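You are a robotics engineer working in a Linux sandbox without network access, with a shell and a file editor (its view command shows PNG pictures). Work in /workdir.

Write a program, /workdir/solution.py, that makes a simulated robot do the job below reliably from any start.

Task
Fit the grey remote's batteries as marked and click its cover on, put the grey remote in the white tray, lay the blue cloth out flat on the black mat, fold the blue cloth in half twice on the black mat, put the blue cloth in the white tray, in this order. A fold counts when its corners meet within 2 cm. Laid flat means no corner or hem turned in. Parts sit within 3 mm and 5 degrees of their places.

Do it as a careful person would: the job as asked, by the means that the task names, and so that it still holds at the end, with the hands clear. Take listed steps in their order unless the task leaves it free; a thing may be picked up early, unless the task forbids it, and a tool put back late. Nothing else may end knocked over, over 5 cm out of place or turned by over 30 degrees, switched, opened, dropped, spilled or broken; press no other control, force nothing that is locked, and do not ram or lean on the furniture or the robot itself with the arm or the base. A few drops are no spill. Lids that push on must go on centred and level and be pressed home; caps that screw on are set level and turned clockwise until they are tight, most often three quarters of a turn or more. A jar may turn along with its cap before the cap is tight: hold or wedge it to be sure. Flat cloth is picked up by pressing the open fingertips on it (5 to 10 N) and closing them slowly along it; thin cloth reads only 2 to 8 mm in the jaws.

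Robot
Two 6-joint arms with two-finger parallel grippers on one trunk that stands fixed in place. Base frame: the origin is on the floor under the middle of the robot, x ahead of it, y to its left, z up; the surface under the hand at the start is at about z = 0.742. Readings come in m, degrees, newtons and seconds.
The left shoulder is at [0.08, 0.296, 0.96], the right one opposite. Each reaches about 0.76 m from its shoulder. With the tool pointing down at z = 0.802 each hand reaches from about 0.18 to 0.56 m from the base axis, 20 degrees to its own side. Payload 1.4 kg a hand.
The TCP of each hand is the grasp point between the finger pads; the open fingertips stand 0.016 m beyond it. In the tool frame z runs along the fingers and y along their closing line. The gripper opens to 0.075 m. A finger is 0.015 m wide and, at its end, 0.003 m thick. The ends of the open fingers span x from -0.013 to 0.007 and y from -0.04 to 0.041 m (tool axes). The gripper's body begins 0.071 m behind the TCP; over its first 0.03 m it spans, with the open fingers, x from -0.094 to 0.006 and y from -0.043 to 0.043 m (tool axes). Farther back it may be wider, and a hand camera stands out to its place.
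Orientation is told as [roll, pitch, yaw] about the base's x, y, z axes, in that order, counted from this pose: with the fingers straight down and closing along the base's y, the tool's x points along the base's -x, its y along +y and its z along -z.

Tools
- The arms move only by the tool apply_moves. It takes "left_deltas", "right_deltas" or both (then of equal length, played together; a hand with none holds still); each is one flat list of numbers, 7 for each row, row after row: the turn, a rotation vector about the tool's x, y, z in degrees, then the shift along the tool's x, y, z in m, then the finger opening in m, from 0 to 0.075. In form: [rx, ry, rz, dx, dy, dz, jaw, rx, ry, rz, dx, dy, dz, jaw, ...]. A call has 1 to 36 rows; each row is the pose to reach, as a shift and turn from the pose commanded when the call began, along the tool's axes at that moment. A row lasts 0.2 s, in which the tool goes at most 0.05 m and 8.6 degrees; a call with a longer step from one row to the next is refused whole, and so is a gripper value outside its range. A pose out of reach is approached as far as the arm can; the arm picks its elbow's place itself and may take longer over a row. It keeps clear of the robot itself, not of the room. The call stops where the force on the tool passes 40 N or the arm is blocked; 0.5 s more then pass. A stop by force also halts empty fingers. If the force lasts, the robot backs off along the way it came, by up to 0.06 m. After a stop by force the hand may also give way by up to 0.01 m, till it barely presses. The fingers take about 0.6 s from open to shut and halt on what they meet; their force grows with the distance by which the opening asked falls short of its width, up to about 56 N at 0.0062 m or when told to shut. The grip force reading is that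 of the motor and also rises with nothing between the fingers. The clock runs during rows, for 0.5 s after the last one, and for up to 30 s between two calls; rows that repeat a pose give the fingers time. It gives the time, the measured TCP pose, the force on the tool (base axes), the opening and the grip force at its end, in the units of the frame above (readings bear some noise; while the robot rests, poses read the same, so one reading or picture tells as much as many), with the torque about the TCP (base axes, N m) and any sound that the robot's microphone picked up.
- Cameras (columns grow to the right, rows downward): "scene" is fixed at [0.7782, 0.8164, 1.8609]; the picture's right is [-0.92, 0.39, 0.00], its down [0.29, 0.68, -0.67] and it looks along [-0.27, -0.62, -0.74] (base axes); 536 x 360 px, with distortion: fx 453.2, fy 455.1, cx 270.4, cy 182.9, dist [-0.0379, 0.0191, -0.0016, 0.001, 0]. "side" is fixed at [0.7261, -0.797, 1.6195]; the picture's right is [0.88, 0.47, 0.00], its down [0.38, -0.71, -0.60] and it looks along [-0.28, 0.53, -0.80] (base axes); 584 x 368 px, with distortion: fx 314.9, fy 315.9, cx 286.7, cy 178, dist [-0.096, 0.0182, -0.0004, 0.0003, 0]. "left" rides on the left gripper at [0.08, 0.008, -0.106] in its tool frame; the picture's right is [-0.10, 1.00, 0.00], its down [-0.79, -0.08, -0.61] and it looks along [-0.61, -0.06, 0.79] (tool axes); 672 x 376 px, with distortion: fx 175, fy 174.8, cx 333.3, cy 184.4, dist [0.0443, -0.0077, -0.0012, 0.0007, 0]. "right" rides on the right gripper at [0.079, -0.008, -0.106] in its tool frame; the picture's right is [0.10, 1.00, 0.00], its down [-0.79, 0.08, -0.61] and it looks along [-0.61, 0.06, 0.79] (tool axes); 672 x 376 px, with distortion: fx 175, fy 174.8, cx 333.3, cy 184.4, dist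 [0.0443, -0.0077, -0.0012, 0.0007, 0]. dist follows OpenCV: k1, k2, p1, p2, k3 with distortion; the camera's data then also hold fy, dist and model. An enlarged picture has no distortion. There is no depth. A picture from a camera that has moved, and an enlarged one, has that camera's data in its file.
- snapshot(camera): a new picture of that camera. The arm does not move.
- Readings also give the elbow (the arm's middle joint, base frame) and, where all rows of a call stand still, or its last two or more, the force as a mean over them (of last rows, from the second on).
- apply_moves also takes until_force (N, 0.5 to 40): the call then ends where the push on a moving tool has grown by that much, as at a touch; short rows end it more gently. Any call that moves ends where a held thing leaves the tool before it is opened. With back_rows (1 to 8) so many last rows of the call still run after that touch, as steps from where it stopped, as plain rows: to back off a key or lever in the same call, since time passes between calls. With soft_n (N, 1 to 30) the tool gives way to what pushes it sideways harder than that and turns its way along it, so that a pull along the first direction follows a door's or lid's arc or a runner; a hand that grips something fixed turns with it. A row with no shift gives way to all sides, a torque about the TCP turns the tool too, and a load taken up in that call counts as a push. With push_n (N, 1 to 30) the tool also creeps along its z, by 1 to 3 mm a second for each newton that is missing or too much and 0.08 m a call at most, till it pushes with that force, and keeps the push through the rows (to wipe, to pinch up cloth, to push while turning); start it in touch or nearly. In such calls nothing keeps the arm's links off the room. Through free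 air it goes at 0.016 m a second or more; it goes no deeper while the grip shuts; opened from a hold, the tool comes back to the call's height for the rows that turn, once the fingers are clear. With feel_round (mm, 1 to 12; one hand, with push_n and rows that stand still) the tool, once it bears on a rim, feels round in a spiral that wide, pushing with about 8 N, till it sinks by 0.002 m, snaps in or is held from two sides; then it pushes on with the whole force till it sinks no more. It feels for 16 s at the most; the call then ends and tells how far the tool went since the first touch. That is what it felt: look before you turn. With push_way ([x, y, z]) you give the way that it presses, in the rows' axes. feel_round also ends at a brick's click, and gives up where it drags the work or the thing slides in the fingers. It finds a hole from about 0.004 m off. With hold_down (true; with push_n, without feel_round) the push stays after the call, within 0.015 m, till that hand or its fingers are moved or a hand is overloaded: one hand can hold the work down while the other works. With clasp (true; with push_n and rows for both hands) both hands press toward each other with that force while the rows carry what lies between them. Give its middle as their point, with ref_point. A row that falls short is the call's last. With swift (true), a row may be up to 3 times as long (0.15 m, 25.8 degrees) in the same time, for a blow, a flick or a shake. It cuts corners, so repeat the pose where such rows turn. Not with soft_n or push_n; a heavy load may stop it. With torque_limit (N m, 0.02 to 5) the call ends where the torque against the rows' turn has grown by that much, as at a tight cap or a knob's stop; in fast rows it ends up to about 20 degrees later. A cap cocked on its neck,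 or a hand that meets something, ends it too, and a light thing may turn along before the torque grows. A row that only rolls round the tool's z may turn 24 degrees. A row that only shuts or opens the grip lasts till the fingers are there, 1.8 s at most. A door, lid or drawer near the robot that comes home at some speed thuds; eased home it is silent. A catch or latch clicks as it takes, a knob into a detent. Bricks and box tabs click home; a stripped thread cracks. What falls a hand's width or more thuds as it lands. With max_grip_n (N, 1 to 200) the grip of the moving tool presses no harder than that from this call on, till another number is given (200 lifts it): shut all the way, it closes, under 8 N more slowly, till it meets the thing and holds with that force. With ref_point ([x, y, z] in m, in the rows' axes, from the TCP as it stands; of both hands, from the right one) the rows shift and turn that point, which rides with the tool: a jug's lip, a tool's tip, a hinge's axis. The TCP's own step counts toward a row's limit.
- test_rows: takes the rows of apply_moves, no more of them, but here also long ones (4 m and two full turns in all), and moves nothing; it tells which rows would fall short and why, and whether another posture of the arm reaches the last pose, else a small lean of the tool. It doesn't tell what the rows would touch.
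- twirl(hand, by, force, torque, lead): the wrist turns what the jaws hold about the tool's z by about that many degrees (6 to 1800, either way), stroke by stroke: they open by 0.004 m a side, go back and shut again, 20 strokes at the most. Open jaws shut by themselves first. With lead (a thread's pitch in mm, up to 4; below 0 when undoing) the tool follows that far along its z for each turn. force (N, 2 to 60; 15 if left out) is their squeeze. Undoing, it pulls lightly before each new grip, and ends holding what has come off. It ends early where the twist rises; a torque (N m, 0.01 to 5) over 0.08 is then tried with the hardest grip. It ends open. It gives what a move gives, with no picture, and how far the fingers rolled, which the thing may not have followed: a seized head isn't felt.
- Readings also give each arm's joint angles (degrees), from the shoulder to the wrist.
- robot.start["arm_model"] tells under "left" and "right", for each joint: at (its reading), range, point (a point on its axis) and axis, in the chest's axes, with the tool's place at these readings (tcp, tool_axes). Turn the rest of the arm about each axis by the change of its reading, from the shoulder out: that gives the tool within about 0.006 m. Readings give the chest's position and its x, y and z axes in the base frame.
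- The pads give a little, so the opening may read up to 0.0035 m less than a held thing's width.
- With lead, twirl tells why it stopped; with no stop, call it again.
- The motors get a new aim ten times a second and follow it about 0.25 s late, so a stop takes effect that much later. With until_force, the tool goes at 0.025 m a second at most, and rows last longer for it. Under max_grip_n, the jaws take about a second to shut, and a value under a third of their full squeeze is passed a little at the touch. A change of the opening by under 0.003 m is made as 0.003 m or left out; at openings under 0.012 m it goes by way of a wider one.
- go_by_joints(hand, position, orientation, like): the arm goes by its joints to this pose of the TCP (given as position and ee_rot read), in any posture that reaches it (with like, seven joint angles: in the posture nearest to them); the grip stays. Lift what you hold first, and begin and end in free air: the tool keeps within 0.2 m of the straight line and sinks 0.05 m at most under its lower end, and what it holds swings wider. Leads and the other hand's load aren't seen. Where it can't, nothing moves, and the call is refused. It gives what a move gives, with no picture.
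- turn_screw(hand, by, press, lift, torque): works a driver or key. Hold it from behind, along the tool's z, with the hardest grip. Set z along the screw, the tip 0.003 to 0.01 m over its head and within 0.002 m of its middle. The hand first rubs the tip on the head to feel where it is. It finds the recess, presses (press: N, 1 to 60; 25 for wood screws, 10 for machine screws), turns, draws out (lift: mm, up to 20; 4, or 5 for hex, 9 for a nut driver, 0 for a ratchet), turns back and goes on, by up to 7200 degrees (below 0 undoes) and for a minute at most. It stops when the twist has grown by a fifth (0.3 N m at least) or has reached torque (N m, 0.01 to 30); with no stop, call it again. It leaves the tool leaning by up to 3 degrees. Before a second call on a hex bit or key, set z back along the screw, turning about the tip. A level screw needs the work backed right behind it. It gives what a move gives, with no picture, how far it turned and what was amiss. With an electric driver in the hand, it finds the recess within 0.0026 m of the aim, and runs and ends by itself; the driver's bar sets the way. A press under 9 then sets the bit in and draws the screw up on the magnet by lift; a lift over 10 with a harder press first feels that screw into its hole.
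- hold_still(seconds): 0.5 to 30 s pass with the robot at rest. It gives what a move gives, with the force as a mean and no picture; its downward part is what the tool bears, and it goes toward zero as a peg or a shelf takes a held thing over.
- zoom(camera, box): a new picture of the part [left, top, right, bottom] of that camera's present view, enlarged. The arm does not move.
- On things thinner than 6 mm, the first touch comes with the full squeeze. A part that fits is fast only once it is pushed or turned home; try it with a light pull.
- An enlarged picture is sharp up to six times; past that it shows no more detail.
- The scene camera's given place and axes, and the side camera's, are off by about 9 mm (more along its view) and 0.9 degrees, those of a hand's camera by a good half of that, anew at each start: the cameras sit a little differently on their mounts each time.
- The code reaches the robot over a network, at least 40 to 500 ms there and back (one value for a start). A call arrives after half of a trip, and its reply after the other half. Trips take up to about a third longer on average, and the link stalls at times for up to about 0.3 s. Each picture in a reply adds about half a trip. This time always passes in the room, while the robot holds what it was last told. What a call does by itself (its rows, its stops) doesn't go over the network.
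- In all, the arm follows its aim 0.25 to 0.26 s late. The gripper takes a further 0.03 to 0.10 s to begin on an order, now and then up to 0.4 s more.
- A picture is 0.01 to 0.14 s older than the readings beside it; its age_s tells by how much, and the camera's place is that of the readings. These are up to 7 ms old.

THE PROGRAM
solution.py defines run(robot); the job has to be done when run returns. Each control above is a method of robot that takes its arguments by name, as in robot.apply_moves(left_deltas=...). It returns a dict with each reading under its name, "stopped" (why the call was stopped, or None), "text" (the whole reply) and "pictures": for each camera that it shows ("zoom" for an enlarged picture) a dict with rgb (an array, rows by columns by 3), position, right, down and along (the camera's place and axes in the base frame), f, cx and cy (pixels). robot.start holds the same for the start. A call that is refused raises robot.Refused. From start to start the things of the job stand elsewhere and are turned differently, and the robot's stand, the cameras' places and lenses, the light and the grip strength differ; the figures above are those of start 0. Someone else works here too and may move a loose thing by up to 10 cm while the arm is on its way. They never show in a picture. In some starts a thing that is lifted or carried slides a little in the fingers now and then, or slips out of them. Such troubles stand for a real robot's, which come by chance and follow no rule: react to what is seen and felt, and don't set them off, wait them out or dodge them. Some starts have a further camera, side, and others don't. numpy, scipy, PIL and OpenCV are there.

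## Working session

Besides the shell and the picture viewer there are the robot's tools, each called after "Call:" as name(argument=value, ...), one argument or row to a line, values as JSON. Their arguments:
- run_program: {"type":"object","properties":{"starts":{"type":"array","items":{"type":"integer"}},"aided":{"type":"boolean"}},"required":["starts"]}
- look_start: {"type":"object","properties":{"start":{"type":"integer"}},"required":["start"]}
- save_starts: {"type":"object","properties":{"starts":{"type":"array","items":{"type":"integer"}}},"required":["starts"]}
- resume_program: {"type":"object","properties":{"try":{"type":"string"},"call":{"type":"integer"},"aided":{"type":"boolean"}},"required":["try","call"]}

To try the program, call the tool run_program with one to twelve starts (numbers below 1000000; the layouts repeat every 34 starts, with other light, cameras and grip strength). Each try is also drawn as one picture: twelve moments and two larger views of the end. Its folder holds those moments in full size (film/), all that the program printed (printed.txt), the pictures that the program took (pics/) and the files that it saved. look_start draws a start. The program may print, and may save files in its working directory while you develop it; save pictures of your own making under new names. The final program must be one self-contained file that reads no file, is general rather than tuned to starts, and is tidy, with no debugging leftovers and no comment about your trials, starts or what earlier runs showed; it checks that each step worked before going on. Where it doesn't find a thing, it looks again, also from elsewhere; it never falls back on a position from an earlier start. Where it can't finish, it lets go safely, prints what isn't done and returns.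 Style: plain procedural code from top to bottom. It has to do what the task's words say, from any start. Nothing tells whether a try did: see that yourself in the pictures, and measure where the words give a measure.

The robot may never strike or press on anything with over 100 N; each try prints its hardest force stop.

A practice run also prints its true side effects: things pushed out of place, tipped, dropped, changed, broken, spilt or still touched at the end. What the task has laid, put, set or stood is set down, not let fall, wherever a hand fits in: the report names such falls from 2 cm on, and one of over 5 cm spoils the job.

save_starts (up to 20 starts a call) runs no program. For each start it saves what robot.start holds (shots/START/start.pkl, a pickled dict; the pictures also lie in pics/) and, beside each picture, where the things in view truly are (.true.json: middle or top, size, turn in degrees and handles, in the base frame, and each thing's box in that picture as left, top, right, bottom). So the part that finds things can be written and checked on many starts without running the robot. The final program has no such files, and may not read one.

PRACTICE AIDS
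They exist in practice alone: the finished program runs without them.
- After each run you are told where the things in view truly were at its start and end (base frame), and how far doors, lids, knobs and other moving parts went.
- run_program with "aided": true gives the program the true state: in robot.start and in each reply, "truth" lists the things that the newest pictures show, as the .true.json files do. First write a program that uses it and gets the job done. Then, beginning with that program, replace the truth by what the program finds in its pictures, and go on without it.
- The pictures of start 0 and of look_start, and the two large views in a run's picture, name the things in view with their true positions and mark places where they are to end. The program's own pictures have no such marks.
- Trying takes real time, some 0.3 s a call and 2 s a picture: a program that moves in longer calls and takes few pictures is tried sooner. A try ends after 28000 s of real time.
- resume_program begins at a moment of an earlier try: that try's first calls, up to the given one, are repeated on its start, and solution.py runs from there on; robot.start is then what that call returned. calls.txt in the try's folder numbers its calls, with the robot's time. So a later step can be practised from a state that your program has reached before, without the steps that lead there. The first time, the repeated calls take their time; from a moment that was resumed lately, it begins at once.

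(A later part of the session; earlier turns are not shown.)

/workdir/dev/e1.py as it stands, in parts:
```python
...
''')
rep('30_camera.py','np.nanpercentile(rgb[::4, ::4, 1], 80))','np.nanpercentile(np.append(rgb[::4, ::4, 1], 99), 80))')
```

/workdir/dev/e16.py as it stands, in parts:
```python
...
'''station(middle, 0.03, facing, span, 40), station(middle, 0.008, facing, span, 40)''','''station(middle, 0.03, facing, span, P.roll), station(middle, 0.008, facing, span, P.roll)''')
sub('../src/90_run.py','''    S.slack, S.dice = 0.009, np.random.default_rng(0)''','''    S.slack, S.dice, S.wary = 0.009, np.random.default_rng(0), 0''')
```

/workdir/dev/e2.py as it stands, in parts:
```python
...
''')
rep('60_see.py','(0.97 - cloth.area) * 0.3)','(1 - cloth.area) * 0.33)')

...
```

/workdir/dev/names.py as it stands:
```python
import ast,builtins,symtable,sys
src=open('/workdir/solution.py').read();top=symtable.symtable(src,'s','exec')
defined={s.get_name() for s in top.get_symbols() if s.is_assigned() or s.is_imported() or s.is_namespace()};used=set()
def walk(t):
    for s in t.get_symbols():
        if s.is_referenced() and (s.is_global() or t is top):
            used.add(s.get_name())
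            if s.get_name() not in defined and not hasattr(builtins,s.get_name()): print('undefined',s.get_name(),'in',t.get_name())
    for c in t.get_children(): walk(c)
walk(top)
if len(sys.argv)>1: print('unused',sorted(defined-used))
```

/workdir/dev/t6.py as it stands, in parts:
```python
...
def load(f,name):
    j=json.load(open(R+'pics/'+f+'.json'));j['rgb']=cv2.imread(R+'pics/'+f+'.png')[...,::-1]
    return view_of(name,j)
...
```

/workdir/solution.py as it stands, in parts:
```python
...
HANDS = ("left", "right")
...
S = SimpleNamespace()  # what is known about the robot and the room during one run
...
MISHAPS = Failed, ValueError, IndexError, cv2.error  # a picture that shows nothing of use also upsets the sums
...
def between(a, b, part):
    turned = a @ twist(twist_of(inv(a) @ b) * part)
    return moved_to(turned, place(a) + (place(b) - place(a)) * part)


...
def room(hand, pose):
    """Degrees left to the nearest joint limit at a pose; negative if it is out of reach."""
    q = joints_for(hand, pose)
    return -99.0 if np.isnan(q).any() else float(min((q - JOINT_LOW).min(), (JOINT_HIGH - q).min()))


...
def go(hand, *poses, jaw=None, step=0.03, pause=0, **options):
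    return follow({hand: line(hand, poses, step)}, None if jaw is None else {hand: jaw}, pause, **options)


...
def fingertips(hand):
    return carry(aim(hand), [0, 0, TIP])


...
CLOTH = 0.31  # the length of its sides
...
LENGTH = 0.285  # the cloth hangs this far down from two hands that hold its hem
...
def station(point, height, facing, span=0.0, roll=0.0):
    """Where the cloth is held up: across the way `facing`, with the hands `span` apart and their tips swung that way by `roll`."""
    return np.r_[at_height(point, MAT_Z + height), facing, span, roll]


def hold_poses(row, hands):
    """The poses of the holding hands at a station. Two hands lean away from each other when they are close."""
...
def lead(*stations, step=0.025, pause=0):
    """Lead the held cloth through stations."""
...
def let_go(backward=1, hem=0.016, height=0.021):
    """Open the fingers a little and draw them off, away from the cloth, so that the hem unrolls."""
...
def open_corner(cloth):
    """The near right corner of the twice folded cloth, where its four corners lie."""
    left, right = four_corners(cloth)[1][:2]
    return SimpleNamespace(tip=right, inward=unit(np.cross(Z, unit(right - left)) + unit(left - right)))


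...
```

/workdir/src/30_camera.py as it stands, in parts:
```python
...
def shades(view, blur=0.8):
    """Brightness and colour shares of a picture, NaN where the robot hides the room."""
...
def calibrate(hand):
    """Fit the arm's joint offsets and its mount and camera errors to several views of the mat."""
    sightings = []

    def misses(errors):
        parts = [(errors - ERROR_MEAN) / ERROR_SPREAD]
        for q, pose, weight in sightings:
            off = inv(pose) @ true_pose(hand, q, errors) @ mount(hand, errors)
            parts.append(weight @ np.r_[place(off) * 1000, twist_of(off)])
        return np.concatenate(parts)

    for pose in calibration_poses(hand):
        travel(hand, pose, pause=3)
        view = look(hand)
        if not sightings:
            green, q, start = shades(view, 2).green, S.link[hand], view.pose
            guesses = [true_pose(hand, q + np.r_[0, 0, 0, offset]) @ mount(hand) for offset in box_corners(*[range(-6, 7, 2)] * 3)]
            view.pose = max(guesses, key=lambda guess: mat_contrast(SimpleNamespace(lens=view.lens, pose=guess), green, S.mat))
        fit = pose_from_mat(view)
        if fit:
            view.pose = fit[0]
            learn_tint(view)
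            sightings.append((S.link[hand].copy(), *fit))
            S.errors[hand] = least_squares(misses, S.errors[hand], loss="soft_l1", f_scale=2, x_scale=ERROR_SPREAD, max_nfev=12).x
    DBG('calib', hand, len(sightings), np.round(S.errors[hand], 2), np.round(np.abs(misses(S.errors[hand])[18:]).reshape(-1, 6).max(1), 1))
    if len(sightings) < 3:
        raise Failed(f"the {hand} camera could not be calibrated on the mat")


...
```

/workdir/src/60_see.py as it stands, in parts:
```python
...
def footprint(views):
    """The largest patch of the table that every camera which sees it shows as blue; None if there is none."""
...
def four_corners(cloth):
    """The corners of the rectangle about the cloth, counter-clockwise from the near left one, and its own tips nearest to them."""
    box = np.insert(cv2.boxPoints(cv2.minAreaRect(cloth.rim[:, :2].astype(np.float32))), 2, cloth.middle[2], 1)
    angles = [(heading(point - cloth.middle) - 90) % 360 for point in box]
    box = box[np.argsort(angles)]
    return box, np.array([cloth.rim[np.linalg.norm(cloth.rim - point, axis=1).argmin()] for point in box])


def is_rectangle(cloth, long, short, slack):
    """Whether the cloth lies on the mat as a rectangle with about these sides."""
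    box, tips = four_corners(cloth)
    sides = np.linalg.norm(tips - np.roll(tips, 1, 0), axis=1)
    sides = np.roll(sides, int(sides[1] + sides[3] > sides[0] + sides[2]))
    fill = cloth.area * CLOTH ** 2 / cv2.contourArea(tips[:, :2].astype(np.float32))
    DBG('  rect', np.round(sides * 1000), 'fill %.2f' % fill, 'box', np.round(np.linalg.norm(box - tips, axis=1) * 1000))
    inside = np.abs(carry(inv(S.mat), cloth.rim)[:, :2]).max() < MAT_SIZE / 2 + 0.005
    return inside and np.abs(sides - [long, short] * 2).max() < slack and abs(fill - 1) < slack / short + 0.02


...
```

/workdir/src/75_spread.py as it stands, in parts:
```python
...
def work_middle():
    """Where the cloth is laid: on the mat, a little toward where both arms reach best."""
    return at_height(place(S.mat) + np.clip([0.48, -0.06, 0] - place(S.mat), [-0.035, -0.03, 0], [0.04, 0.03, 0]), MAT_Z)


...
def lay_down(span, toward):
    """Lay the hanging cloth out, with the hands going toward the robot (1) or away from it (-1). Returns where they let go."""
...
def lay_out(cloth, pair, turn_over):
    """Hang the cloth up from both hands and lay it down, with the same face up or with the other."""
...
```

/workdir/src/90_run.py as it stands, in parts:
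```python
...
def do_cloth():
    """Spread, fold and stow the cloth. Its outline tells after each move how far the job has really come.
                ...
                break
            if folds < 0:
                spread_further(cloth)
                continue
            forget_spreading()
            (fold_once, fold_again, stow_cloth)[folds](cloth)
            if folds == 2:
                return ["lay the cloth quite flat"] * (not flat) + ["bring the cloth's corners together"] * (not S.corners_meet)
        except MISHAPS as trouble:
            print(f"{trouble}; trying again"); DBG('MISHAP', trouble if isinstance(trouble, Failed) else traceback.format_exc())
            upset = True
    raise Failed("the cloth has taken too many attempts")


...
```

```bash
cd /workdir && python3 - <<'E'
import sys
sys.path.insert(0,'dev'); from rep import *
rep('30_camera.py','green, q, start = shades(view, 2).green, S.link[hand], view.pose','green, q = shades(view, 2).green, S.link[hand]')
rep('60_see.py','    box, tips = four_corners(cloth)\n    sides','    tips = four_corners(cloth)[1]\n    sides')
rep('90_run.py','''    except MISHAPS as trouble:
        print(f"{trouble}; not done''','''    except Exception as trouble:
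        print(f"{trouble}; not done''')
E
python3 dev/tidy.py; python3 dev/names.py 1; cat > dev/t38.py <<'E'
import pickle,json,glob,PIL.Image
exec(open('/workdir/solution.py').read())
S.__dict__.update(pickle.load(open('/workdir/runs/138_start84/stowed.pkl','rb')))
def rect(w,h,x=.45,y=-.12):
    def bm(views,grid): return np.array([((np.abs(grid[...,0]-x)<w/2)&(np.abs(grid[...,1]-y)<h/2))*.2])
    global blue_maps; blue_maps=bm
    return footprint([])
for t0,seq,meet in((400,[(.2,.15),(.31,.31),(.155,.31),(.155,.155)],True),(400,[(.31,.31),(.155,.31),(.155,.155),(.31,.31),(.155,.31),(.155,.155)],False),(1200,[(.2,.2),(.3,.298),(.155,.31),(.155,.155)],False),(1200,[(.2,.2),(.2,.2),(.2,.2)],True)):
    S.reading['t']=t0;it=iter(seq);calls=[]
    def survey():
        S.reading['t']+=70;return rect(*next(it))
    spread_further=lambda c:calls.append('spread')
    fold_once=lambda c:calls.append('f1')
    def fold_again(c): calls.append('f2');S.corners_meet=meet
    stow_cloth=lambda c:calls.append(('stow',np.round(open_corner(c).tip,3).tolist(),np.round(open_corner(c).inward,2).tolist()))
    try: print(do_cloth(),calls)
    except Failed as e: print('Failed',e,calls)
E
OMP_NUM_THREADS=1 python3 dev/t38.py; OMP_NUM_THREADS=1 python3 dev/t37.py | cut -c1-150;  OMP_NUM_THREADS=1 timeout 200 python3 dev/t35.py; diff <(sed 's/; *\(DBG\|tc\|scene\|show\|mark\|peek\|keep_fit\|keep_top\|rec\|tparts\|save_state\)(.*$//' runs/138_start84/solution.py | grep -v "^ *\(DBG\|keep_fit\|draw_survey\)(" | head -2640) solution.py | grep -v "^[0-9-]" | cut -c1-150 | head -150
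```

```text
2634 lines
unused ['run']
[] ['spread', 'f1', 'f2', ('stow', [0.375, -0.196, 0.744], [0.7, 0.71, 0.0])]
["bring the cloth's corners together"] ['f1', 'f2', 'spread', 'f1', 'f2', ('stow', [0.375, -0.196, 0.744], [0.7, 0.71, 0.0])]
Failed the cloth has taken too many attempts []
Failed the cloth has taken too many attempts []
  path 53  path 26  path 26  path 25  path 25  path 28[ 26.  32. 120.  41.  82.  39.]
  path 50  path 20  path 19  path 19  path 25  path 27[ 44.  40. 103.  46.  78.  42.]
0.19 0.3 the cover is out of reach
  path 56  path 26  path 26  path 24  path 24  path 27[-23.  30. 123.  40.  95. -23.]
0.185 0.15 the cover is out of reach
with side [ 0.377 -0.172  0.742] -0.9046247816710125
scene only [ 0.359  -0.1707  0.742 ] -0.9760031120274909 ['scene']
0.536 -0.18 [6, 9] {'a': (np.float64(0.003), ['fold_again2488']), 'c': (np.float64(-0.003), ['fold_again2498'])}
    1 0.27 (np.float64(0.032), ['lay_down2308'])
    1 0.14 (np.float64(0.019), ['lay_down2308'])
    -1 0.27 (np.float64(0.007), ['lay_down2308'])
    -1 0.14 (np.float64(0.007), ['lay_down2308'])
    lay {}
0.486 -0.19 [6, 9] {'a': (np.float64(0.003), ['fold_again2488']), 'c': (np.float64(-0.0), ['fold_again2497'])}
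    1 0.27 (np.float64(0.033), ['lay_down2308'])
    1 0.14 (np.float64(0.02), ['lay_down2311'])
    -1 0.27 (np.float64(0.003), ['lay_down2311'])
FAIL lay -1 0.14 the right hand cannot reach [ 0.248 -0.239  1.09 ]
    -1 0.14 None
    lay {}
< def rest(seconds):
<     note(S.robot.hold_still(seconds=seconds))
< 
< 
<     return {hand: list(np.column_stack([np.interp(parts * len(path), range(len(path) + 1), angles) for angles in np.transpose([S.goal[hand], *path])
>     return {hand: list(np.column_stack([np.interp(parts * len(path), range(len(path) + 1), angles)
>                                         for angles in np.transpose([S.goal[hand], *path])]))
< def rays(view, pixels):
<     flat = cv2.undistortPoints(np.asarray(pixels, float).reshape(-1, 1, 2), view.lens.matrix, view.lens.distortion)[:, 0]
<     return unit(np.column_stack([flat, np.ones(len(flat))]) @ view.pose[:3, :3].T)
< 
< 
< def on_plane(view, pixels, z):
<     along = rays(view, pixels)
<     return place(view.pose) + along * ((z - view.pose[2, 3]) / along[:, 2:])
< 
< 
<     """Search the table for the mat in the fixed cameras' pictures, then correct their poses by it."""
>     """Search the table for the mat in the fixed cameras' pictures, then correct their poses by it, if one sees enough of its edge."""
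<     return any(fits.values())
<             green, q, start = shades(view, 2).green, S.link[hand], view.pose
>             green, q = shades(view, 2).green, S.link[hand]
<     if not find_mat([look(name) for name in S.fixed]):
<         raise Failed("the black mat was not found")
>     find_mat([look(name) for name in S.fixed])
<                 S.wary, S.grazed = min(S.wary + 0.011 * S.grazed, 0.022), False
>                 S.wary, S.grazed = min(S.wary + 0.011, 0.022) if S.grazed else S.wary * 0.7, False
<     steps = [shift(0.05 * way(away + turned)) for turned in (0, 25, -25, 50, -50)]
<     step = first((step for step in sorted(steps, key=lambda step: not handy(step @ remote)) if can_lower("left", step @ grasp)), "the remote is hemm
>     steps = sorted((shift(0.05 * way(away + turned)) for turned in (0, 25, -25, 50, -50)), key=lambda step: not handy(step @ remote))
>     step = first((step for step in steps if can_lower("left", step @ grasp)), "the remote is hemmed in")
> def draw_cover_out():
>     """Slide the cover away from the robot's platform, under the closed fingertips."""
>     top = carry(S.place.pop("cover"), [0, 0, 0.005]) + 0.012 * X
>     poses = [by_tips(tool(top, yaw, lean, 180)) for lean in (15, 25, 35, 45) for yaw in range(-90, 91, 15)]
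>     poses = [pose for pose in poses if can_lower("left", pose) and can_lower("left", shift(0.05, 0, 0) @ pose)]
>     if not poses:
>         raise Failed("the cover is out of reach")
>     pose = max(poses, key=lambda pose: min(clearance("left", shift(0, 0, up) @ pose) for up in (0, 0.045)))
>     rise("left", 0.82)
>     glide("left", shift(0.03, 0, 0.06) @ pose, 0)
>     stroke("left", pose, shift(0.05, 0, 0) @ pose)
> 
> 
<     """Make room for the fingers, if a part has come to lie on the remote or against it."""
>     """Make room for the fingers, if a part has come to lie on the remote, against it or close to the robot's platform."""
>     elif name == "cover" and S.place[name][0, 3] < PLATFORM[1, 0] + 0.08 and next(grasps("left", name, S.place[name]), None) is None:
>         draw_cover_out()
> 
> 
<             corners.append(SimpleNamespace(tip=rim[k], inward=unit((far - rim[k]).sum(0)), blunt=np.linalg.norm(near[0] + along[0] * sides[0] - rim[
>             corners.append(SimpleNamespace(tip=rim[k], inward=unit((far - rim[k]).sum(0)),
>                                            blunt=np.linalg.norm(near[0] + along[0] * sides[0] - rim[k]),
<     view = look_closely(hand, square(guess, reach)); LAST[:] = [view]
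>     view = look_closely(hand, square(guess, reach))
<     box, tips = four_corners(cloth)
>     tips = four_corners(cloth)[1]
<     return np.abs(carry(inv(S.mat), cloth.rim)[:, :2]).max() < MAT_SIZE / 2 + 0.005 and np.abs(sides - [long, short] * 2).max() < slack and abs(fill
>     inside = np.abs(carry(inv(S.mat), cloth.rim)[:, :2]).max() < MAT_SIZE / 2 + 0.005
>     return inside and np.abs(sides - [long, short] * 2).max() < slack and abs(fill - 1) < slack / short + 0.02
<     corners, short, stray = flaws(cloth)
<     sides = np.linalg.norm(corners - np.roll(corners, 1, 0), axis=1)
>     _, short, stray = flaws(cloth)
<         kernels = [cv2.line(np.zeros((2 * length + 1,) * 2, np.float32), (length, length), (2 * length, length + k), 1 / length) for k in range(-18,
>         kernels = [cv2.line(np.zeros((2 * length + 1,) * 2, np.float32), (length, length), (2 * length, length + k), 1 / length)
>                    for k in range(-18, 19, 2)]
<     best = np.unravel_index(np.argmax(np.where(peaks, score + 12 * (steps[:, None] + steps), -9)), score.shape); LAST[:] = [light, lines.T, score, b
>     best = np.unravel_index(np.argmax(np.where(peaks, score + 12 * (steps[:, None] + steps), -9)), score.shape)
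<     push = bearing(hand, S.link[hand], 4.5 * inward - 8 * Z) - joints_for(hand, closed_to(opening)); drifts = []; origin = place(now(hand)) - place(
>     push = bearing(hand, S.link[hand], 4.5 * inward - 8 * Z) - joints_for(hand, closed_to(opening))
<         play({hand: [joints_for(hand, closed_to(jaw)) + push]}, {hand: jaw}, max_grip_n=200); drifts.append(round((place(now(hand)) - origin - place
<     grip(hand, 0, max_grip_n=45); off = (place(now(hand)) - place(closed_to(0))) * 1000
>         play({hand: [joints_for(hand, closed_to(jaw)) + push]}, {hand: jaw}, max_grip_n=200)
>     grip(hand, 0, max_grip_n=45)
<     found = tip_of(points[np.linalg.norm(points - tip, axis=1) < 0.05], tip, inward); PEEK[0] and mark(LAST[0], [tip, found])
>     found = tip_of(points[np.linalg.norm(points - tip, axis=1) < 0.05], tip, inward)
<     return tip, np.array([(tip - edge_near(view, corner + ((tip - corner) @ along + 0.007) * along, inward, 0.004)) @ inward for inward, along in si
>     return tip, np.array([(tip - edge_near(view, corner + ((tip - corner) @ along + 0.007) * along, inward, 0.004)) @ inward
>                           for inward, along in sides])
<         corner, shows = tip - np.maximum(inset, 0) @ ways, inset > 0.0035; seen = inset
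>         corner, shows = tip - np.maximum(inset, 0) @ ways, inset > 0.0035
<         return reaching(hand, shift(out * jaw / 2 + up * Z) @ swung(pose, P.iron * out))
>         return reaching(hand, shift(out * jaw / 2 + up * Z) @ swung(pose, 3 * out))
> 
<     """Lay the hanging cloth out and draw it taut, going toward the robot (1) or away from it (-1). Returns where the hands let go."""
<     def at(along, height):
<         return station(middle + toward * (along - CLOTH / 2 + 0.018) * X, height, 0, span)
< 
>     """Lay the hanging cloth out, with the hands going toward the robot (1) or away from it (-1). Returns where they let go."""
<     starts = (along for along in np.arange(0.335, 0.23, -0.015)
<               if all(room(hand, pose) > 2 for hand, pose in hold_poses(at(along, LENGTH + 0.05), HANDS).items()))
<     start = next(starts, 0.23)
<     lead(at(start, LENGTH + 0.05), pause=1)
<     lead(*(at(min(along, start), height) for along, height in
<            ((start, LENGTH + 0.013), (0.298, 0.25), (0.23, 0.237), (0.145, 0.165), (0.075, 0.06), (0.035, 0.018), (0, 0.01))), step=0.018, pause=1)
>     end = middle - toward * (CLOTH / 2 - 0.018) * X
>     lead(station(end + toward * 0.345 * X, LENGTH + 0.05, 0, span), pause=1)
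>     lead(*(station(end + toward * along * X, height, 0, span) for along, height in
>            ((0.345, LENGTH + 0.013), (0.3, 0.25), (0.2, 0.24), (0.12, 0.18), (0.04, 0.06), (0, 0.008))), step=0.018, pause=1)
<         return DBG('  cannot smooth', corner)
>         return
< def near_corners(cloth):
<     """The cloth's near left and near right corner, and the way across the edge between them, into the cloth."""
> def open_corner(cloth):
>     """The near right corner of the twice folded cloth, where its four corners lie."""
<     inward = np.cross(Z, unit(right - left))
<     return [SimpleNamespace(tip=tip, inward=unit(inward + unit(other - tip))) for tip, other in ((left, right), (right, left))], inward
>     return SimpleNamespace(tip=right, inward=unit(np.cross(Z, unit(right - left)) + unit(left - right)))
>     S.corners_meet = False
<     scoop = scoop_at(SimpleNamespace(tip=left, inward=unit(inward + across)), heading(inward), P.d2, P.o2, 2)
>     scoop = scoop_at(SimpleNamespace(tip=left, inward=unit(inward + across)), heading(inward), 0.035, 0.04, 2)
<     anchor, end = spot(0.055, 0.12), spot((start - scoop.tip) @ inward + P.x2, hem + P.k2)
>     anchor, end = spot(0.055, 0.12), spot((start - scoop.tip) @ inward + 0.002, hem - 0.001)
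<     """Slide the turned-over layers till their tips lie about the point `middle`; the lower layers end at `corner`."""
>     """Slide the turned-over layers till their tips lie about the point `middle`, and note whether they do.
> 
>     The lower layers end at `corner`."""
>     S.corners_meet = np.linalg.norm(inset) < 0.018 and np.linalg.norm(miss) < 0.013
<     scene(cloth.middle, .12); park("left")
<     (_, corner), inward = near_corners(cloth)
>     park("left")
>     corner = open_corner(cloth)
<     pose = pinch_pose("right", astride(points, tip, corner.inward, P.depth), diagonal)
>     pose = pinch_pose("right", astride(points, tip, corner.inward, 0.024), diagonal)
<         scene(end + .03 * way(diagonal), .08)
> PATIENCE = 1250  # seconds after which the cloth is no longer spread anew
> 
> 
<     """Spread, fold and stow the cloth. Its outline tells after each move how far the job has really come."""
<     S.slack, S.dice, S.wary, S.laid_toward = 0.009, np.random.default_rng(0), 0, 0
>     """Spread, fold and stow the cloth. Its outline tells after each move how far the job has really come.
> 
>     Returns what had to be left imperfect."""
>     S.slack, S.dice, S.wary, S.laid_toward, S.corners_meet = 0.009, np.random.default_rng(0), 0, 0, False
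<     folds, repeats, upset = -1, 0, False
<     for _ in range(P.n):
>     folds, repeats, upset, flat = -1, 0, False, False
>     for _ in range(80):
>             time_left = PATIENCE - S.reading["t"]
>             if folds < 0:
>                 flat = is_folded(cloth, 0)
>                 S.slack = S.slack if time_left > 0 else 0.022
<             PEEK[0] = folds >= 0; folds != before and save_state('fold%d_%d' % (folds, S.robot.calls))
<             if folds < 0 and S.reading['t'] > P.T or S.reading["t"] > P.T + 330: break
<             if folds < 0 or repeats > 2:
>             if repeats > 2 or folds == 2 and not S.corners_meet and time_left > 600:
>             if time_left + 420 * (folds >= 0) < 0:
>                 break
>             if folds < 0:
<             else:
```

```bash
cd /workdir && python3 - <<'E'
import sys
sys.path.insert(0,'dev'); from rep import *
between('75_spread.py','def lay_down(span, toward):','def lay_out(','''def lay_down(span, toward):
    """Lay the hanging cloth out, with the hands going toward the robot (1) or away from it (-1). Returns where they let go."""
    def at(along, height):
        return station(middle + toward * (along - CLOTH / 2 + 0.018) * X, height, 0, span)

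    middle = np.minimum(work_middle(), [0.4 + 0.4 * span if toward < 0 else 1, 1, 1])  # hands that are close together reach less far
    starts = (along for along in np.arange(0.345, 0.23, -0.015)
              if all(room(hand, pose) > 2 for hand, pose in hold_poses(at(along, LENGTH + 0.05), HANDS).items()))
    start = next(starts, 0.23)
    lead(at(start, LENGTH + 0.05), pause=1)
    lead(*(at(min(along, start), height) for along, height in
           ((start, LENGTH + 0.013), (0.3, 0.25), (0.2, 0.24), (0.12, 0.18), (0.04, 0.06), (0, 0.008))), step=0.018, pause=1)
    points, S.laid_toward = [fingertips(hand) for hand in HANDS], toward
    let_go(toward)
    return points


''')
E
python3 dev/tidy.py; python3 dev/names.py 1; sed -i 's/for mx,my in(.*):/for mx,my in((.536,-.18),(.486,-.19),(.386,-.08),(.436,.02)):/' dev/t35.py; OMP_NUM_THREADS=1 timeout 200 python3 dev/t35.py | grep -v "lay {}"; OMP_NUM_THREADS=1 python3 dev/t38.py | head -1; cp solution.py dev/final_a.py; mkdir -p dev/src_2305; cp src/*.py dev/src_2305
```

```text
2639 lines
unused ['run']
0.536 -0.18 [6, 9] {'a': (np.float64(0.003), ['fold_again2493']), 'c': (np.float64(-0.003), ['fold_again2503'])}
    1 0.27 (np.float64(0.032), ['lay_down2313'])
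    1 0.14 (np.float64(0.019), ['lay_down2313'])
    -1 0.27 (np.float64(0.007), ['lay_down2313'])
    -1 0.14 (np.float64(0.007), ['lay_down2313'])
0.486 -0.19 [6, 9] {'a': (np.float64(0.003), ['fold_again2493']), 'c': (np.float64(-0.0), ['fold_again2502'])}
    1 0.27 (np.float64(0.033), ['lay_down2313'])
    1 0.14 (np.float64(0.02), ['lay_down2316'])
    -1 0.27 (np.float64(0.003), ['lay_down2316'])
    -1 0.14 (np.float64(-0.004), ['lay_down2313'])
0.386 -0.08 [5, 11] {'a': (np.float64(0.004), ['fold_again2497']), 'c': (np.float64(0.008), ['fold_again2494'])}
    1 0.27 (np.float64(0.032), ['lay_down2313'])
    1 0.14 (np.float64(0.024), ['lay_down2316'])
    -1 0.27 (np.float64(0.019), ['lay_down2316'])
    -1 0.14 (np.float64(0.019), ['lay_down2313'])
0.436 0.02 [5, 11] {'a': (np.float64(0.007), ['fold_again2497']), 'c': (np.float64(0.009), ['fold_again2494'])}
    1 0.27 (np.float64(0.032), ['lay_down2316'])
    1 0.14 (np.float64(0.023), ['lay_down2316'])
    -1 0.27 (np.float64(0.015), ['lay_down2313'])
    -1 0.14 (np.float64(0.017), ['lay_down2313'])
[] ['spread', 'f1', 'f2', ('stow', [0.375, -0.196, 0.744], [0.7, 0.71, 0.0])]
```

Call:
run_program(
  starts=[96,97,98,99,100,101,102,103,104,105],
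  aided=false,
)

```text
start 96: the program ran to its end; ended at 1271 s after 800 calls; force stops 0; side effects: none; picture: runs/139_start96/film.png
truly, at the start (base frame, m): grey remote middle [0.406, 0.195, 0.751], turned -90.0 degrees; red battery middle [0.478, 0.183, 0.747], turned -89.0 degrees; red battery middle [0.278, 0.334, 0.747], turned 29.0 degrees; battery cover middle [0.334, 0.132, 0.746], turned 106.0 degrees; white tray top [0.459, -0.502, 0.744], turned -105.0 degrees; blue cloth middle [0.64, 0.217, 0.762], its own corners [[0.535, 0.206, 0.745], [0.599, 0.13, 0.741], [0.712, 0.192, 0.741], [0.576, 0.292, 0.754]], 22% lying open; black mat top [0.486, -0.13, 0.742], turned -90.0 degrees; battery rest middle [0.314, 0.283, 0.745], turned -117.0 degrees
truly, at the end (base frame, m): grey remote middle [0.354, -0.472, 0.755], turned 74.0 degrees; battery cover middle [0.342, -0.512, 0.761], turned 74.0 degrees; white tray top [0.459, -0.502, 0.744], turned -105.0 degrees; blue cloth middle [0.482, -0.513, 0.753], its own corners [[0.387, -0.572, 0.746], [0.409, -0.569, 0.745], [0.413, -0.571, 0.746], [0.407, -0.582, 0.745]], 23% lying open; black mat top [0.486, -0.13, 0.742], turned -90.0 degrees; white tray middle [0.459, -0.502, 0.752], turned -105.0 degrees; battery rest middle [0.314, 0.283, 0.745], turned -117.0 degrees; round lens middle [0.386, -0.805, 0.758], turned -90.0 degrees; round lens middle [0.336, -0.805, 0.758], turned -90.0 degrees; round lens middle [0.386, -0.845, 0.758], turned -90.0 degrees; round lens middle [0.336, -0.845, 0.758], turned -90.0 degrees; round lens middle [0.386, -0.885, 0.758], turned -90.0 degrees
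the right hand was stopped on its way; trying again
a layer stayed behind; trying again
done

start 97: the program ran to its end; ended at 422 s after 235 calls; force stops 0; side effects: none; picture: runs/139_start97/film.png
truly, at the start (base frame, m): grey remote middle [0.437, 0.266, 0.751], turned -107.0 degrees; red battery middle [0.279, 0.179, 0.747], turned 51.0 degrees; red battery middle [0.396, 0.129, 0.747], turned -95.0 degrees; battery cover middle [0.316, 0.142, 0.746], turned -115.0 degrees; white tray top [0.517, -0.489, 0.744], turned -86.0 degrees; blue cloth middle [0.63, 0.217, 0.761], its own corners [[0.522, 0.271, 0.746], [0.545, 0.155, 0.741], [0.689, 0.168, 0.742], [0.619, 0.312, 0.748]], 25% lying open; black mat top [0.486, -0.13, 0.742], turned -90.0 degrees; battery rest middle [0.319, 0.25, 0.745], turned -90.0 degrees
truly, at the end (base frame, m): grey remote middle [0.378, -0.022, 0.753], turned 45.0 degrees; red battery middle [0.341, -0.045, 0.754], turned 45.0 degrees; red battery middle [0.354, -0.058, 0.754], turned 45.0 degrees; battery cover middle [0.345, -0.049, 0.758], turned 45.0 degrees; white tray top [0.517, -0.489, 0.744], turned -86.0 degrees; blue cloth middle [0.63, 0.217, 0.761], its own corners [[0.522, 0.271, 0.746], [0.545, 0.155, 0.741], [0.689, 0.168, 0.742], [0.619, 0.312, 0.748]], 25% lying open; black mat top [0.486, -0.13, 0.742], turned -90.0 degrees; battery rest middle [0.319, 0.25, 0.745], turned -90.0 degrees; white tray middle [0.517, -0.489, 0.752], turned -86.0 degrees
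the battery or the remote is not where it should be; trying again
the cover has moved; trying again
the cover is not home; trying again
there is no free place for the cover; trying again
there is no free place for the cover; trying again
there is no free place for the cover; trying again
there is no free place for the cover; trying again
there is no free place for the cover; trying again
there is no free place for the cover; trying again
too many mishaps; not done: click the cover on, put the remote in the tray, spread, fold and stow the cloth

start 98: the program ran to its end; ended at 1280 s after 749 calls; force stops 0; side effects: none; picture: runs/139_start98/film.png
truly, at the start (base frame, m): grey remote middle [0.455, 0.304, 0.751], turned 103.0 degrees; red battery middle [0.321, 0.181, 0.747], turned -115.0 degrees; red battery middle [0.279, 0.18, 0.747], turned -86.0 degrees; battery cover middle [0.389, 0.143, 0.747], turned -114.0 degrees; white tray top [0.465, -0.457, 0.744], turned -84.0 degrees; blue cloth middle [0.65, 0.262, 0.763], its own corners [[0.552, 0.317, 0.747], [0.563, 0.218, 0.742], [0.705, 0.233, 0.741], [0.633, 0.341, 0.755]], 22% lying open; black mat top [0.486, -0.08, 0.742], turned -90.0 degrees; battery rest middle [0.319, 0.3, 0.745], turned -90.0 degrees
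truly, at the end (base frame, m): grey remote middle [0.358, -0.465, 0.755], turned 96.0 degrees; battery cover middle [0.362, -0.507, 0.761], turned -83.0 degrees; white tray top [0.465, -0.457, 0.744], turned -84.0 degrees; blue cloth middle [0.486, -0.102, 0.745], its own corners [[0.616, 0.031, 0.748], [0.609, -0.238, 0.757], [0.329, -0.251, 0.745], [0.334, 0.05, 0.743]], 92% lying open; black mat top [0.486, -0.08, 0.742], turned -90.0 degrees; battery rest middle [0.319, 0.3, 0.745], turned -90.0 degrees; white tray middle [0.465, -0.457, 0.752], turned -84.0 degrees
the remote slipped out of the fingers; trying again
the battery or the remote is not where it should be; trying again
the cloth is not where it was; drawing the cloth out with one hand
the cloth has taken too many attempts; not done: spread, fold and stow the cloth

start 99: the program ran to its end; ended at 1395 s after 897 calls; force stops 0; side effects: none; picture: runs/139_start99/film.png
truly, at the start (base frame, m): grey remote middle [0.475, 0.154, 0.752], turned -92.0 degrees; red battery middle [0.34, 0.311, 0.753], turned -95.0 degrees; red battery middle [0.512, 0.322, 0.747], turned -101.0 degrees; battery cover middle [0.386, 0.17, 0.746], turned 11.0 degrees; white tray top [0.502, -0.468, 0.744], turned -92.0 degrees; blue cloth middle [0.661, 0.203, 0.766], its own corners [[0.553, 0.231, 0.741], [0.614, 0.123, 0.741], [0.718, 0.169, 0.741], [0.639, 0.299, 0.741]], 21% lying open; black mat top [0.536, -0.13, 0.742], turned -90.0 degrees; battery rest middle [0.356, 0.265, 0.745], turned -90.0 degrees
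truly, at the end (base frame, m): grey remote middle [0.394, -0.465, 0.755], turned 88.0 degrees; battery cover middle [0.393, -0.507, 0.761], turned -92.0 degrees; white tray top [0.502, -0.468, 0.744], turned -92.0 degrees; blue cloth middle [0.53, -0.464, 0.754], its own corners [[0.456, -0.534, 0.748], [0.477, -0.539, 0.745], [0.461, -0.534, 0.745], [0.461, -0.547, 0.745]], 24% lying open; black mat top [0.536, -0.13, 0.742], turned -90.0 degrees; white tray middle [0.502, -0.468, 0.752], turned -92.0 degrees; battery rest middle [0.356, 0.265, 0.745], turned -90.0 degrees; round lens middle [0.436, -0.805, 0.758], turned -90.0 degrees; round lens middle [0.386, -0.805, 0.758], turned -90.0 degrees; round lens middle [0.436, -0.845, 0.758], turned -90.0 degrees; round lens middle [0.386, -0.845, 0.758], turned -90.0 degrees
done

start 100: the program ran to its end; ended at 1248 s after 748 calls; force stops 0; side effects: none; picture: runs/139_start100/film.png
truly, at the start (base frame, m): grey remote middle [0.411, 0.383, 0.751], turned -84.0 degrees; red battery middle [0.347, 0.246, 0.747], turned -80.0 degrees; red battery middle [0.252, 0.427, 0.747], turned 158.0 degrees; battery cover middle [0.282, 0.249, 0.746], turned -128.0 degrees; white tray top [0.377, -0.421, 0.744], turned -89.0 degrees; blue cloth middle [0.62, 0.319, 0.761], its own corners [[0.55, 0.366, 0.741], [0.536, 0.252, 0.741], [0.693, 0.269, 0.741], [0.637, 0.424, 0.741]], 26% lying open; black mat top [0.436, -0.03, 0.742], turned -90.0 degrees; battery rest middle [0.269, 0.35, 0.745], turned -90.0 degrees
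truly, at the end (base frame, m): grey remote middle [0.271, -0.423, 0.755], turned 92.0 degrees; battery cover middle [0.272, -0.465, 0.761], turned 91.0 degrees; white tray top [0.378, -0.423, 0.744], turned -88.0 degrees; blue cloth middle [0.396, -0.422, 0.753], its own corners [[0.306, -0.49, 0.745], [0.335, -0.498, 0.75], [0.358, -0.49, 0.753], [0.33, -0.496, 0.748]], 25% lying open; black mat top [0.436, -0.03, 0.742], turned -90.0 degrees; white tray middle [0.378, -0.423, 0.752], turned -88.0 degrees; battery rest middle [0.269, 0.35, 0.745], turned -90.0 degrees; round lens middle [0.336, -0.705, 0.758], turned -90.0 degrees; round lens middle [0.286, -0.705, 0.758], turned -90.0 degrees; round lens middle [0.336, -0.745, 0.758], turned -90.0 degrees; round lens middle [0.286, -0.745, 0.758], turned -90.0 degrees; round lens middle [0.336, -0.785, 0.758], turned -90.0 degrees
a layer stayed behind; trying again
the cloth is in the tray; not done: bring the cloth's corners together

start 101: the program ran to its end; ended at 1684 s after 1102 calls; force stops 0; side effects: none; picture: runs/139_start101/film.png
truly, at the start (base frame, m): grey remote middle [0.45, 0.194, 0.751], turned -89.0 degrees; red battery middle [0.527, 0.284, 0.747], turned -85.0 degrees; red battery middle [0.503, 0.346, 0.747], turned -22.0 degrees; battery cover middle [0.359, 0.159, 0.746], turned 25.0 degrees; white tray top [0.518, -0.485, 0.744], turned -86.0 degrees; blue cloth middle [0.686, 0.179, 0.761], its own corners [[0.606, 0.233, 0.741], [0.607, 0.135, 0.742], [0.753, 0.12, 0.741], [0.69, 0.271, 0.748]], 24% lying open; black mat top [0.536, -0.13, 0.742], turned -90.0 degrees; battery rest middle [0.369, 0.25, 0.745], turned -90.0 degrees
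truly, at the end (base frame, m): grey remote middle [0.412, -0.492, 0.755], turned -87.0 degrees; battery cover middle [0.41, -0.45, 0.761], turned 94.0 degrees; white tray top [0.519, -0.485, 0.744], turned -86.0 degrees; blue cloth middle [0.561, -0.485, 0.755], its own corners [[0.481, -0.558, 0.745], [0.5, -0.558, 0.748], [0.505, -0.562, 0.748], [0.474, -0.532, 0.76]], 23% lying open; black mat top [0.536, -0.13, 0.742], turned -90.0 degrees; white tray middle [0.519, -0.485, 0.752], turned -86.0 degrees; battery rest middle [0.369, 0.25, 0.745], turned -90.0 degrees; round lens middle [0.436, -0.805, 0.758], turned -90.0 degrees; round lens middle [0.386, -0.805, 0.758], turned -90.0 degrees; round lens middle [0.436, -0.845, 0.758], turned -90.0 degrees; round lens middle [0.386, -0.845, 0.758], turned -90.0 degrees
the left hand does not get to its place; trying again
the cloth has moved; drawing the cloth out with one hand
the cloth slipped out of the fingers; trying again
the right arm was stopped on its way
the cloth is in the tray; not done: lay the cloth quite flat, bring the cloth's corners together

start 102: the program ran to its end; ended at 1036 s after 668 calls; force stops 0; side effects: none; picture: runs/139_start102/film.png
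truly, at the start (base frame, m): grey remote middle [0.394, 0.238, 0.751], turned -89.0 degrees; red battery middle [0.274, 0.236, 0.747], turned -140.0 degrees; red battery middle [0.474, 0.276, 0.747], turned 5.0 degrees; battery cover middle [0.322, 0.209, 0.746], turned -93.0 degrees; white tray top [0.516, -0.465, 0.744], turned -70.0 degrees; blue cloth middle [0.645, 0.296, 0.763], its own corners [[0.549, 0.357, 0.741], [0.558, 0.257, 0.741], [0.701, 0.226, 0.746], [0.654, 0.39, 0.741]], 23% lying open; black mat top [0.486, -0.08, 0.742], turned -90.0 degrees; battery rest middle [0.319, 0.3, 0.745], turned -90.0 degrees
truly, at the end (base frame, m): grey remote middle [0.416, -0.498, 0.755], turned 110.0 degrees; battery cover middle [0.431, -0.538, 0.761], turned -70.0 degrees; white tray top [0.516, -0.465, 0.744], turned -70.0 degrees; blue cloth middle [0.55, -0.463, 0.755], its own corners [[0.501, -0.55, 0.755], [0.509, -0.538, 0.745], [0.51, -0.551, 0.751], [0.504, -0.552, 0.752]], 21% lying open; black mat top [0.486, -0.08, 0.742], turned -90.0 degrees; white tray middle [0.516, -0.465, 0.752], turned -70.0 degrees; battery rest middle [0.319, 0.3, 0.745], turned -90.0 degrees; round lens middle [0.386, -0.755, 0.758], turned -90.0 degrees; round lens middle [0.336, -0.755, 0.758], turned -90.0 degrees; round lens middle [0.386, -0.795, 0.758], turned -90.0 degrees; round lens middle [0.336, -0.795, 0.758], turned -90.0 degrees; round lens middle [0.386, -0.835, 0.758], turned -90.0 degrees
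done

start 103: the program ran to its end; ended at 1189 s after 708 calls; force stops 0; side effects: none; picture: runs/139_start103/film.png
truly, at the start (base frame, m): grey remote middle [0.362, 0.299, 0.751], turned -94.0 degrees; red battery middle [0.269, 0.489, 0.747], turned 28.0 degrees; red battery middle [0.223, 0.281, 0.747], turned -67.0 degrees; battery cover middle [0.288, 0.243, 0.746], turned -81.0 degrees; white tray top [0.485, -0.418, 0.744], turned -67.0 degrees; blue cloth middle [0.549, 0.351, 0.757], its own corners [[0.447, 0.368, 0.741], [0.49, 0.269, 0.741], [0.627, 0.377, 0.741], [0.498, 0.445, 0.747]], 30% lying open; black mat top [0.436, -0.03, 0.742], turned -90.0 degrees; battery rest middle [0.269, 0.35, 0.745], turned -90.0 degrees
truly, at the end (base frame, m): grey remote middle [0.386, -0.456, 0.755], turned -67.0 degrees; battery cover middle [0.37, -0.417, 0.761], turned 113.0 degrees; white tray top [0.485, -0.418, 0.744], turned -67.0 degrees; blue cloth middle [0.498, -0.399, 0.752], its own corners [[0.426, -0.48, 0.748], [0.464, -0.485, 0.745], [0.465, -0.491, 0.746], [0.445, -0.494, 0.753]], 25% lying open; black mat top [0.436, -0.03, 0.742], turned -90.0 degrees; white tray middle [0.485, -0.418, 0.752], turned -67.0 degrees; battery rest middle [0.269, 0.35, 0.745], turned -90.0 degrees; round lens middle [0.336, -0.705, 0.758], turned -90.0 degrees; round lens middle [0.286, -0.705, 0.758], turned -90.0 degrees; round lens middle [0.336, -0.745, 0.758], turned -90.0 degrees; round lens middle [0.286, -0.745, 0.758], turned -90.0 degrees; small white reflector middle [0.476, -0.795, 0.749], turned -90.0 degrees; round lens middle [0.336, -0.785, 0.758], turned -90.0 degrees
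the cloth has moved; drawing the cloth out with one hand
the cloth is in the tray; not done: bring the cloth's corners together

start 104: the program ran to its end; ended at 1087 s after 720 calls; force stops 0; side effects: none; picture: runs/139_start104/film.png
truly, at the start (base frame, m): grey remote middle [0.391, 0.263, 0.751], turned 94.0 degrees; red battery middle [0.315, 0.407, 0.747], turned -74.0 degrees; red battery middle [0.241, 0.15, 0.747], turned -165.0 degrees; battery cover middle [0.251, 0.209, 0.746], turned -87.0 degrees; white tray top [0.407, -0.463, 0.744], turned -75.0 degrees; blue cloth middle [0.616, 0.302, 0.759], its own corners [[0.524, 0.337, 0.741], [0.553, 0.224, 0.741], [0.681, 0.277, 0.741], [0.604, 0.385, 0.751]], 26% lying open; black mat top [0.436, -0.08, 0.742], turned -90.0 degrees; battery rest middle [0.269, 0.3, 0.745], turned -90.0 degrees
truly, at the end (base frame, m): grey remote middle [0.305, -0.486, 0.755], turned -75.0 degrees; battery cover middle [0.294, -0.445, 0.761], turned 106.0 degrees; white tray top [0.407, -0.463, 0.744], turned -75.0 degrees; blue cloth middle [0.425, -0.439, 0.753], its own corners [[0.376, -0.536, 0.745], [0.373, -0.514, 0.76], [0.374, -0.523, 0.748], [0.374, -0.521, 0.749]], 23% lying open; black mat top [0.436, -0.08, 0.742], turned -90.0 degrees; white tray middle [0.407, -0.463, 0.752], turned -75.0 degrees; battery rest middle [0.269, 0.3, 0.745], turned -90.0 degrees; round lens middle [0.336, -0.755, 0.758], turned -90.0 degrees; round lens middle [0.286, -0.755, 0.758], turned -90.0 degrees; round lens middle [0.336, -0.795, 0.758], turned -90.0 degrees; round lens middle [0.286, -0.795, 0.758], turned -90.0 degrees; round lens middle [0.336, -0.835, 0.758], turned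 -90.0 degrees; round lens middle [0.286, -0.835, 0.758], turned -90.0 degrees
the cloth has moved; drawing the cloth out with one hand
the cloth is in the tray; not done: bring the cloth's corners together

start 105: the program ran to its end; ended at 1448 s after 836 calls; force stops 0; side effects: none; picture: runs/139_start105/film.png
truly, at the start (base frame, m): grey remote middle [0.436, 0.326, 0.751], turned -77.0 degrees; red battery middle [0.387, 0.179, 0.747], turned -101.0 degrees; red battery middle [0.33, 0.211, 0.747], turned 83.0 degrees; battery cover middle [0.448, 0.161, 0.747], turned 85.0 degrees; white tray top [0.464, -0.469, 0.744], turned -98.0 degrees; blue cloth middle [0.659, 0.265, 0.759], its own corners [[0.579, 0.303, 0.741], [0.588, 0.209, 0.741], [0.729, 0.256, 0.741], [0.651, 0.355, 0.741]], 25% lying open; black mat top [0.486, -0.08, 0.742], turned -90.0 degrees; battery rest middle [0.319, 0.3, 0.745], turned -90.0 degrees
truly, at the end (base frame, m): grey remote middle [0.36, -0.455, 0.755], turned 82.0 degrees; battery cover middle [0.354, -0.497, 0.761], turned 83.0 degrees; white tray top [0.465, -0.472, 0.744], turned -98.0 degrees; blue cloth middle [0.472, -0.461, 0.751], its own corners [[0.39, -0.536, 0.757], [0.415, -0.549, 0.758], [0.395, -0.507, 0.757], [0.397, -0.53, 0.745]], 23% lying open; black mat top [0.486, -0.08, 0.742], turned -90.0 degrees; white tray middle [0.465, -0.472, 0.752], turned -98.0 degrees; battery rest middle [0.319, 0.3, 0.745], turned -90.0 degrees; round lens middle [0.386, -0.755, 0.758], turned -90.0 degrees; round lens middle [0.336, -0.755, 0.758], turned -90.0 degrees; round lens middle [0.386, -0.795, 0.758], turned -90.0 degrees; round lens middle [0.336, -0.795, 0.758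], turned -90.0 degrees; round lens middle [0.386, -0.835, 0.758], turned -90.0 degrees; round lens middle [0.336, -0.835, 0.758], turned -90.0 degrees; small white reflector middle [0.526, -0.845, 0.749], turned -90.0 degrees
the cover is not home; trying again
the cover is not home; trying again
the cloth has moved; trying again
the cloth has moved; trying again
the cloth is in the tray; not done: bring the cloth's corners together
```

```bash
cd /workdir; ls runs/139_start96 runs/139_start96/film; ls runs/139_start96/pics | wc -l
```

```text
runs/139_start96:
calls.txt
film
film.png
pics
printed.txt
solution.py

runs/139_start96/film:
00_0s.png
01_52s.png
02_94s.png
03_153s.png
04_213s.png
05_334s.png
06_430s.png
07_626s.png
08_732s.png
09_903s.png
10_1056s.png
11_1271s.png
354
```

```bash
cd /workdir && python3 - <<'E'
import numpy as np,itertools
C={96:[[0.387,-0.572,0.746],[0.409,-0.569,0.745],[0.413,-0.571,0.746],[0.407,-0.582,0.745]],
99:[[0.456,-0.534,0.748],[0.477,-0.539,0.745],[0.461,-0.534,0.745],[0.461,-0.547,0.745]],
100:[[0.306,-0.49,0.745],[0.335,-0.498,0.75],[0.358,-0.49,0.753],[0.33,-0.496,0.748]],
101:[[0.481,-0.558,0.745],[0.5,-0.558,0.748],[0.505,-0.562,0.748],[0.474,-0.532,0.76]],
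102:[[0.501,-0.55,0.755],[0.509,-0.538,0.745],[0.51,-0.551,0.751],[0.504,-0.552,0.752]],
103:[[0.426,-0.48,0.748],[0.464,-0.485,0.745],[0.465,-0.491,0.746],[0.445,-0.494,0.753]],
104:[[0.376,-0.536,0.745],[0.373,-0.514,0.76],[0.374,-0.523,0.748],[0.374,-0.521,0.749]],
105:[[0.39,-0.536,0.757],[0.415,-0.549,0.758],[0.395,-0.507,0.757],[0.397,-0.53,0.745]]}
for s,c in C.items():
    c=np.array(c);d=c[:,None]-c;print(s,'3D %.0f  2D %.0f'%(1000*np.linalg.norm(d,axis=2).max(),1000*np.linalg.norm(d[...,:2],axis=2).max()))
E
ls runs/139_start97/pics | grep png | tail -22 | tr '\n' ' '; tail -32 runs/139_start97/calls.txt | tr '\n' ';'; echo; for r in $(seq 118 138); do python3 dev/l3.py $r 2>/dev/null | awk -v r=$r '/^==/{s=$2} /F-1/{print r,s,substr($0,1,170); getline; if($0!~/^==/) print "      ->",substr($0,1,40); else s=$2}'; done; grep -n -A16 "^def overhead" src/40_parts.py
```

```text
96 3D 26  2D 26
99 3D 22  2D 22
100 3D 53  2D 52
101 3D 45  2D 43
102 3D 18  2D 15
103 3D 41  2D 41
104 3D 27  2D 22
105 3D 47  2D 47
169_right.png 172_zoom.png 177_zoom.png 184_zoom.png 197_zoom.png 208_zoom.png 212_zoom.png 213_zoom.png 214_left.png 215_right.png 218_zoom.png 221_zoom.png 226_zoom.png 227_zoom.png 228_left.png 229_right.png 231_zoom.png 235_zoom.png 242_zoom.png 243_zoom.png 257_zoom.png 269_zoom.png 204 365.9 s apply_moves;205 373.9 s apply_moves;206 376.1 s apply_moves;207 377.5 s apply_moves;208 377.7 s zoom;209 378.1 s zoom;210 379.8 s apply_moves;211 380.9 s apply_moves;212 382.1 s apply_moves;213 383.6 s apply_moves;214 385.4 s apply_moves;215 387.2 s apply_moves;216 389.0 s apply_moves;217 390.8 s apply_moves;218 392.5 s apply_moves;219 393.9 s apply_moves;220 395.1 s apply_moves;221 396.6 s apply_moves;222 396.9 s zoom;223 399.2 s apply_moves;224 401.0 s apply_moves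;225 402.2 s apply_moves;226 403.4 s apply_moves;227 404.5 s apply_moves;228 406.7 s apply_moves;229 408.4 s apply_moves;230 410.2 s apply_moves;231 411.4 s apply_moves;232 413.0 s apply_moves;233 413.2 s zoom;234 414.7 s apply_moves;235 421.9 s apply_moves;
136 72  1340 F-1/955
136 74  869 F-1/574 !the cloth is not where it n(146) n(134) n(42,64) n(49,81)
136 76  1093 F-1/800 n(51) !the cloth has moved n(82,143)
136 77  969 F-1/598 n(0.94) n(0.95)
      ->  1120 F0/685 !the cloth could not be pi 
136 77  1493 F-1/954
136 78  908 F-1/685 n(0.89) n(0.92)
      ->  1010 F0/751 p(30,52) o(30,52) n(30,52)
136 78  1179 F-1/888
136 82  831 F-1/472 n(0.98)
      ->  912 F0/518 p(6,8) o(6,8) n(6,8)
136 82  1328 F-1/776
136 83  1288 F-1/899
      ->  1288 F-1/899
137 75  830 F-1/497
137 77  769 F-1/488
137 78  1020 F-1/734
137 79  760 F-1/468
137 83  559 F-1/396 !the left hand cannot reac n(184)
      ->  559 F-1/396 !the left hand cannot reac 
138 93  1068 F-1/770 !the right arm was stopped n(92)
134:def overhead(views, z):
135-    """Maps of the table as from above, at the height z: where it looks grey, red, white or bare. 0 where unknown."""
136-    grid = np.dstack([TABLE, np.full(TABLE.shape[:2], z)])
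137-    layers = []
138-    for view in views:
139-        seen, pixels = shades_of(view), project(view, grid)
140-        light, green, blue, red = (sample(getattr(seen, name), pixels) for name in ("light", "green", "blue", "red"))
141-        if (green > 0.05).sum() < 500:
142-            continue
143-        light /= np.median(light[green > 0.05])
144-        grey = np.minimum((0.045 - np.abs(green)) / 0.015, np.minimum((0.075 + blue) / 0.02, (light - 0.72) / 0.12))
145-        bare = np.maximum(np.minimum((0.85 - light) / 0.1, (0.2 - red) / 0.05), (green - 0.045) / 0.015)
146-        kinds = np.clip([grey, (red - 0.16) / 0.08, np.log(light) / 0.4 - 0.8, bare], -1, 1)
147-        weight = (np.nan_to_num(blue, nan=1) < 0.075) * (2 if view.name in HANDS else 1)
148-        layers.append((np.nan_to_num(kinds) * weight, weight))
149-    return (sum(kinds for kinds, _ in layers) / (sum(weight for _, weight in layers) + 0.2)).astype(np.float32)
150-
```

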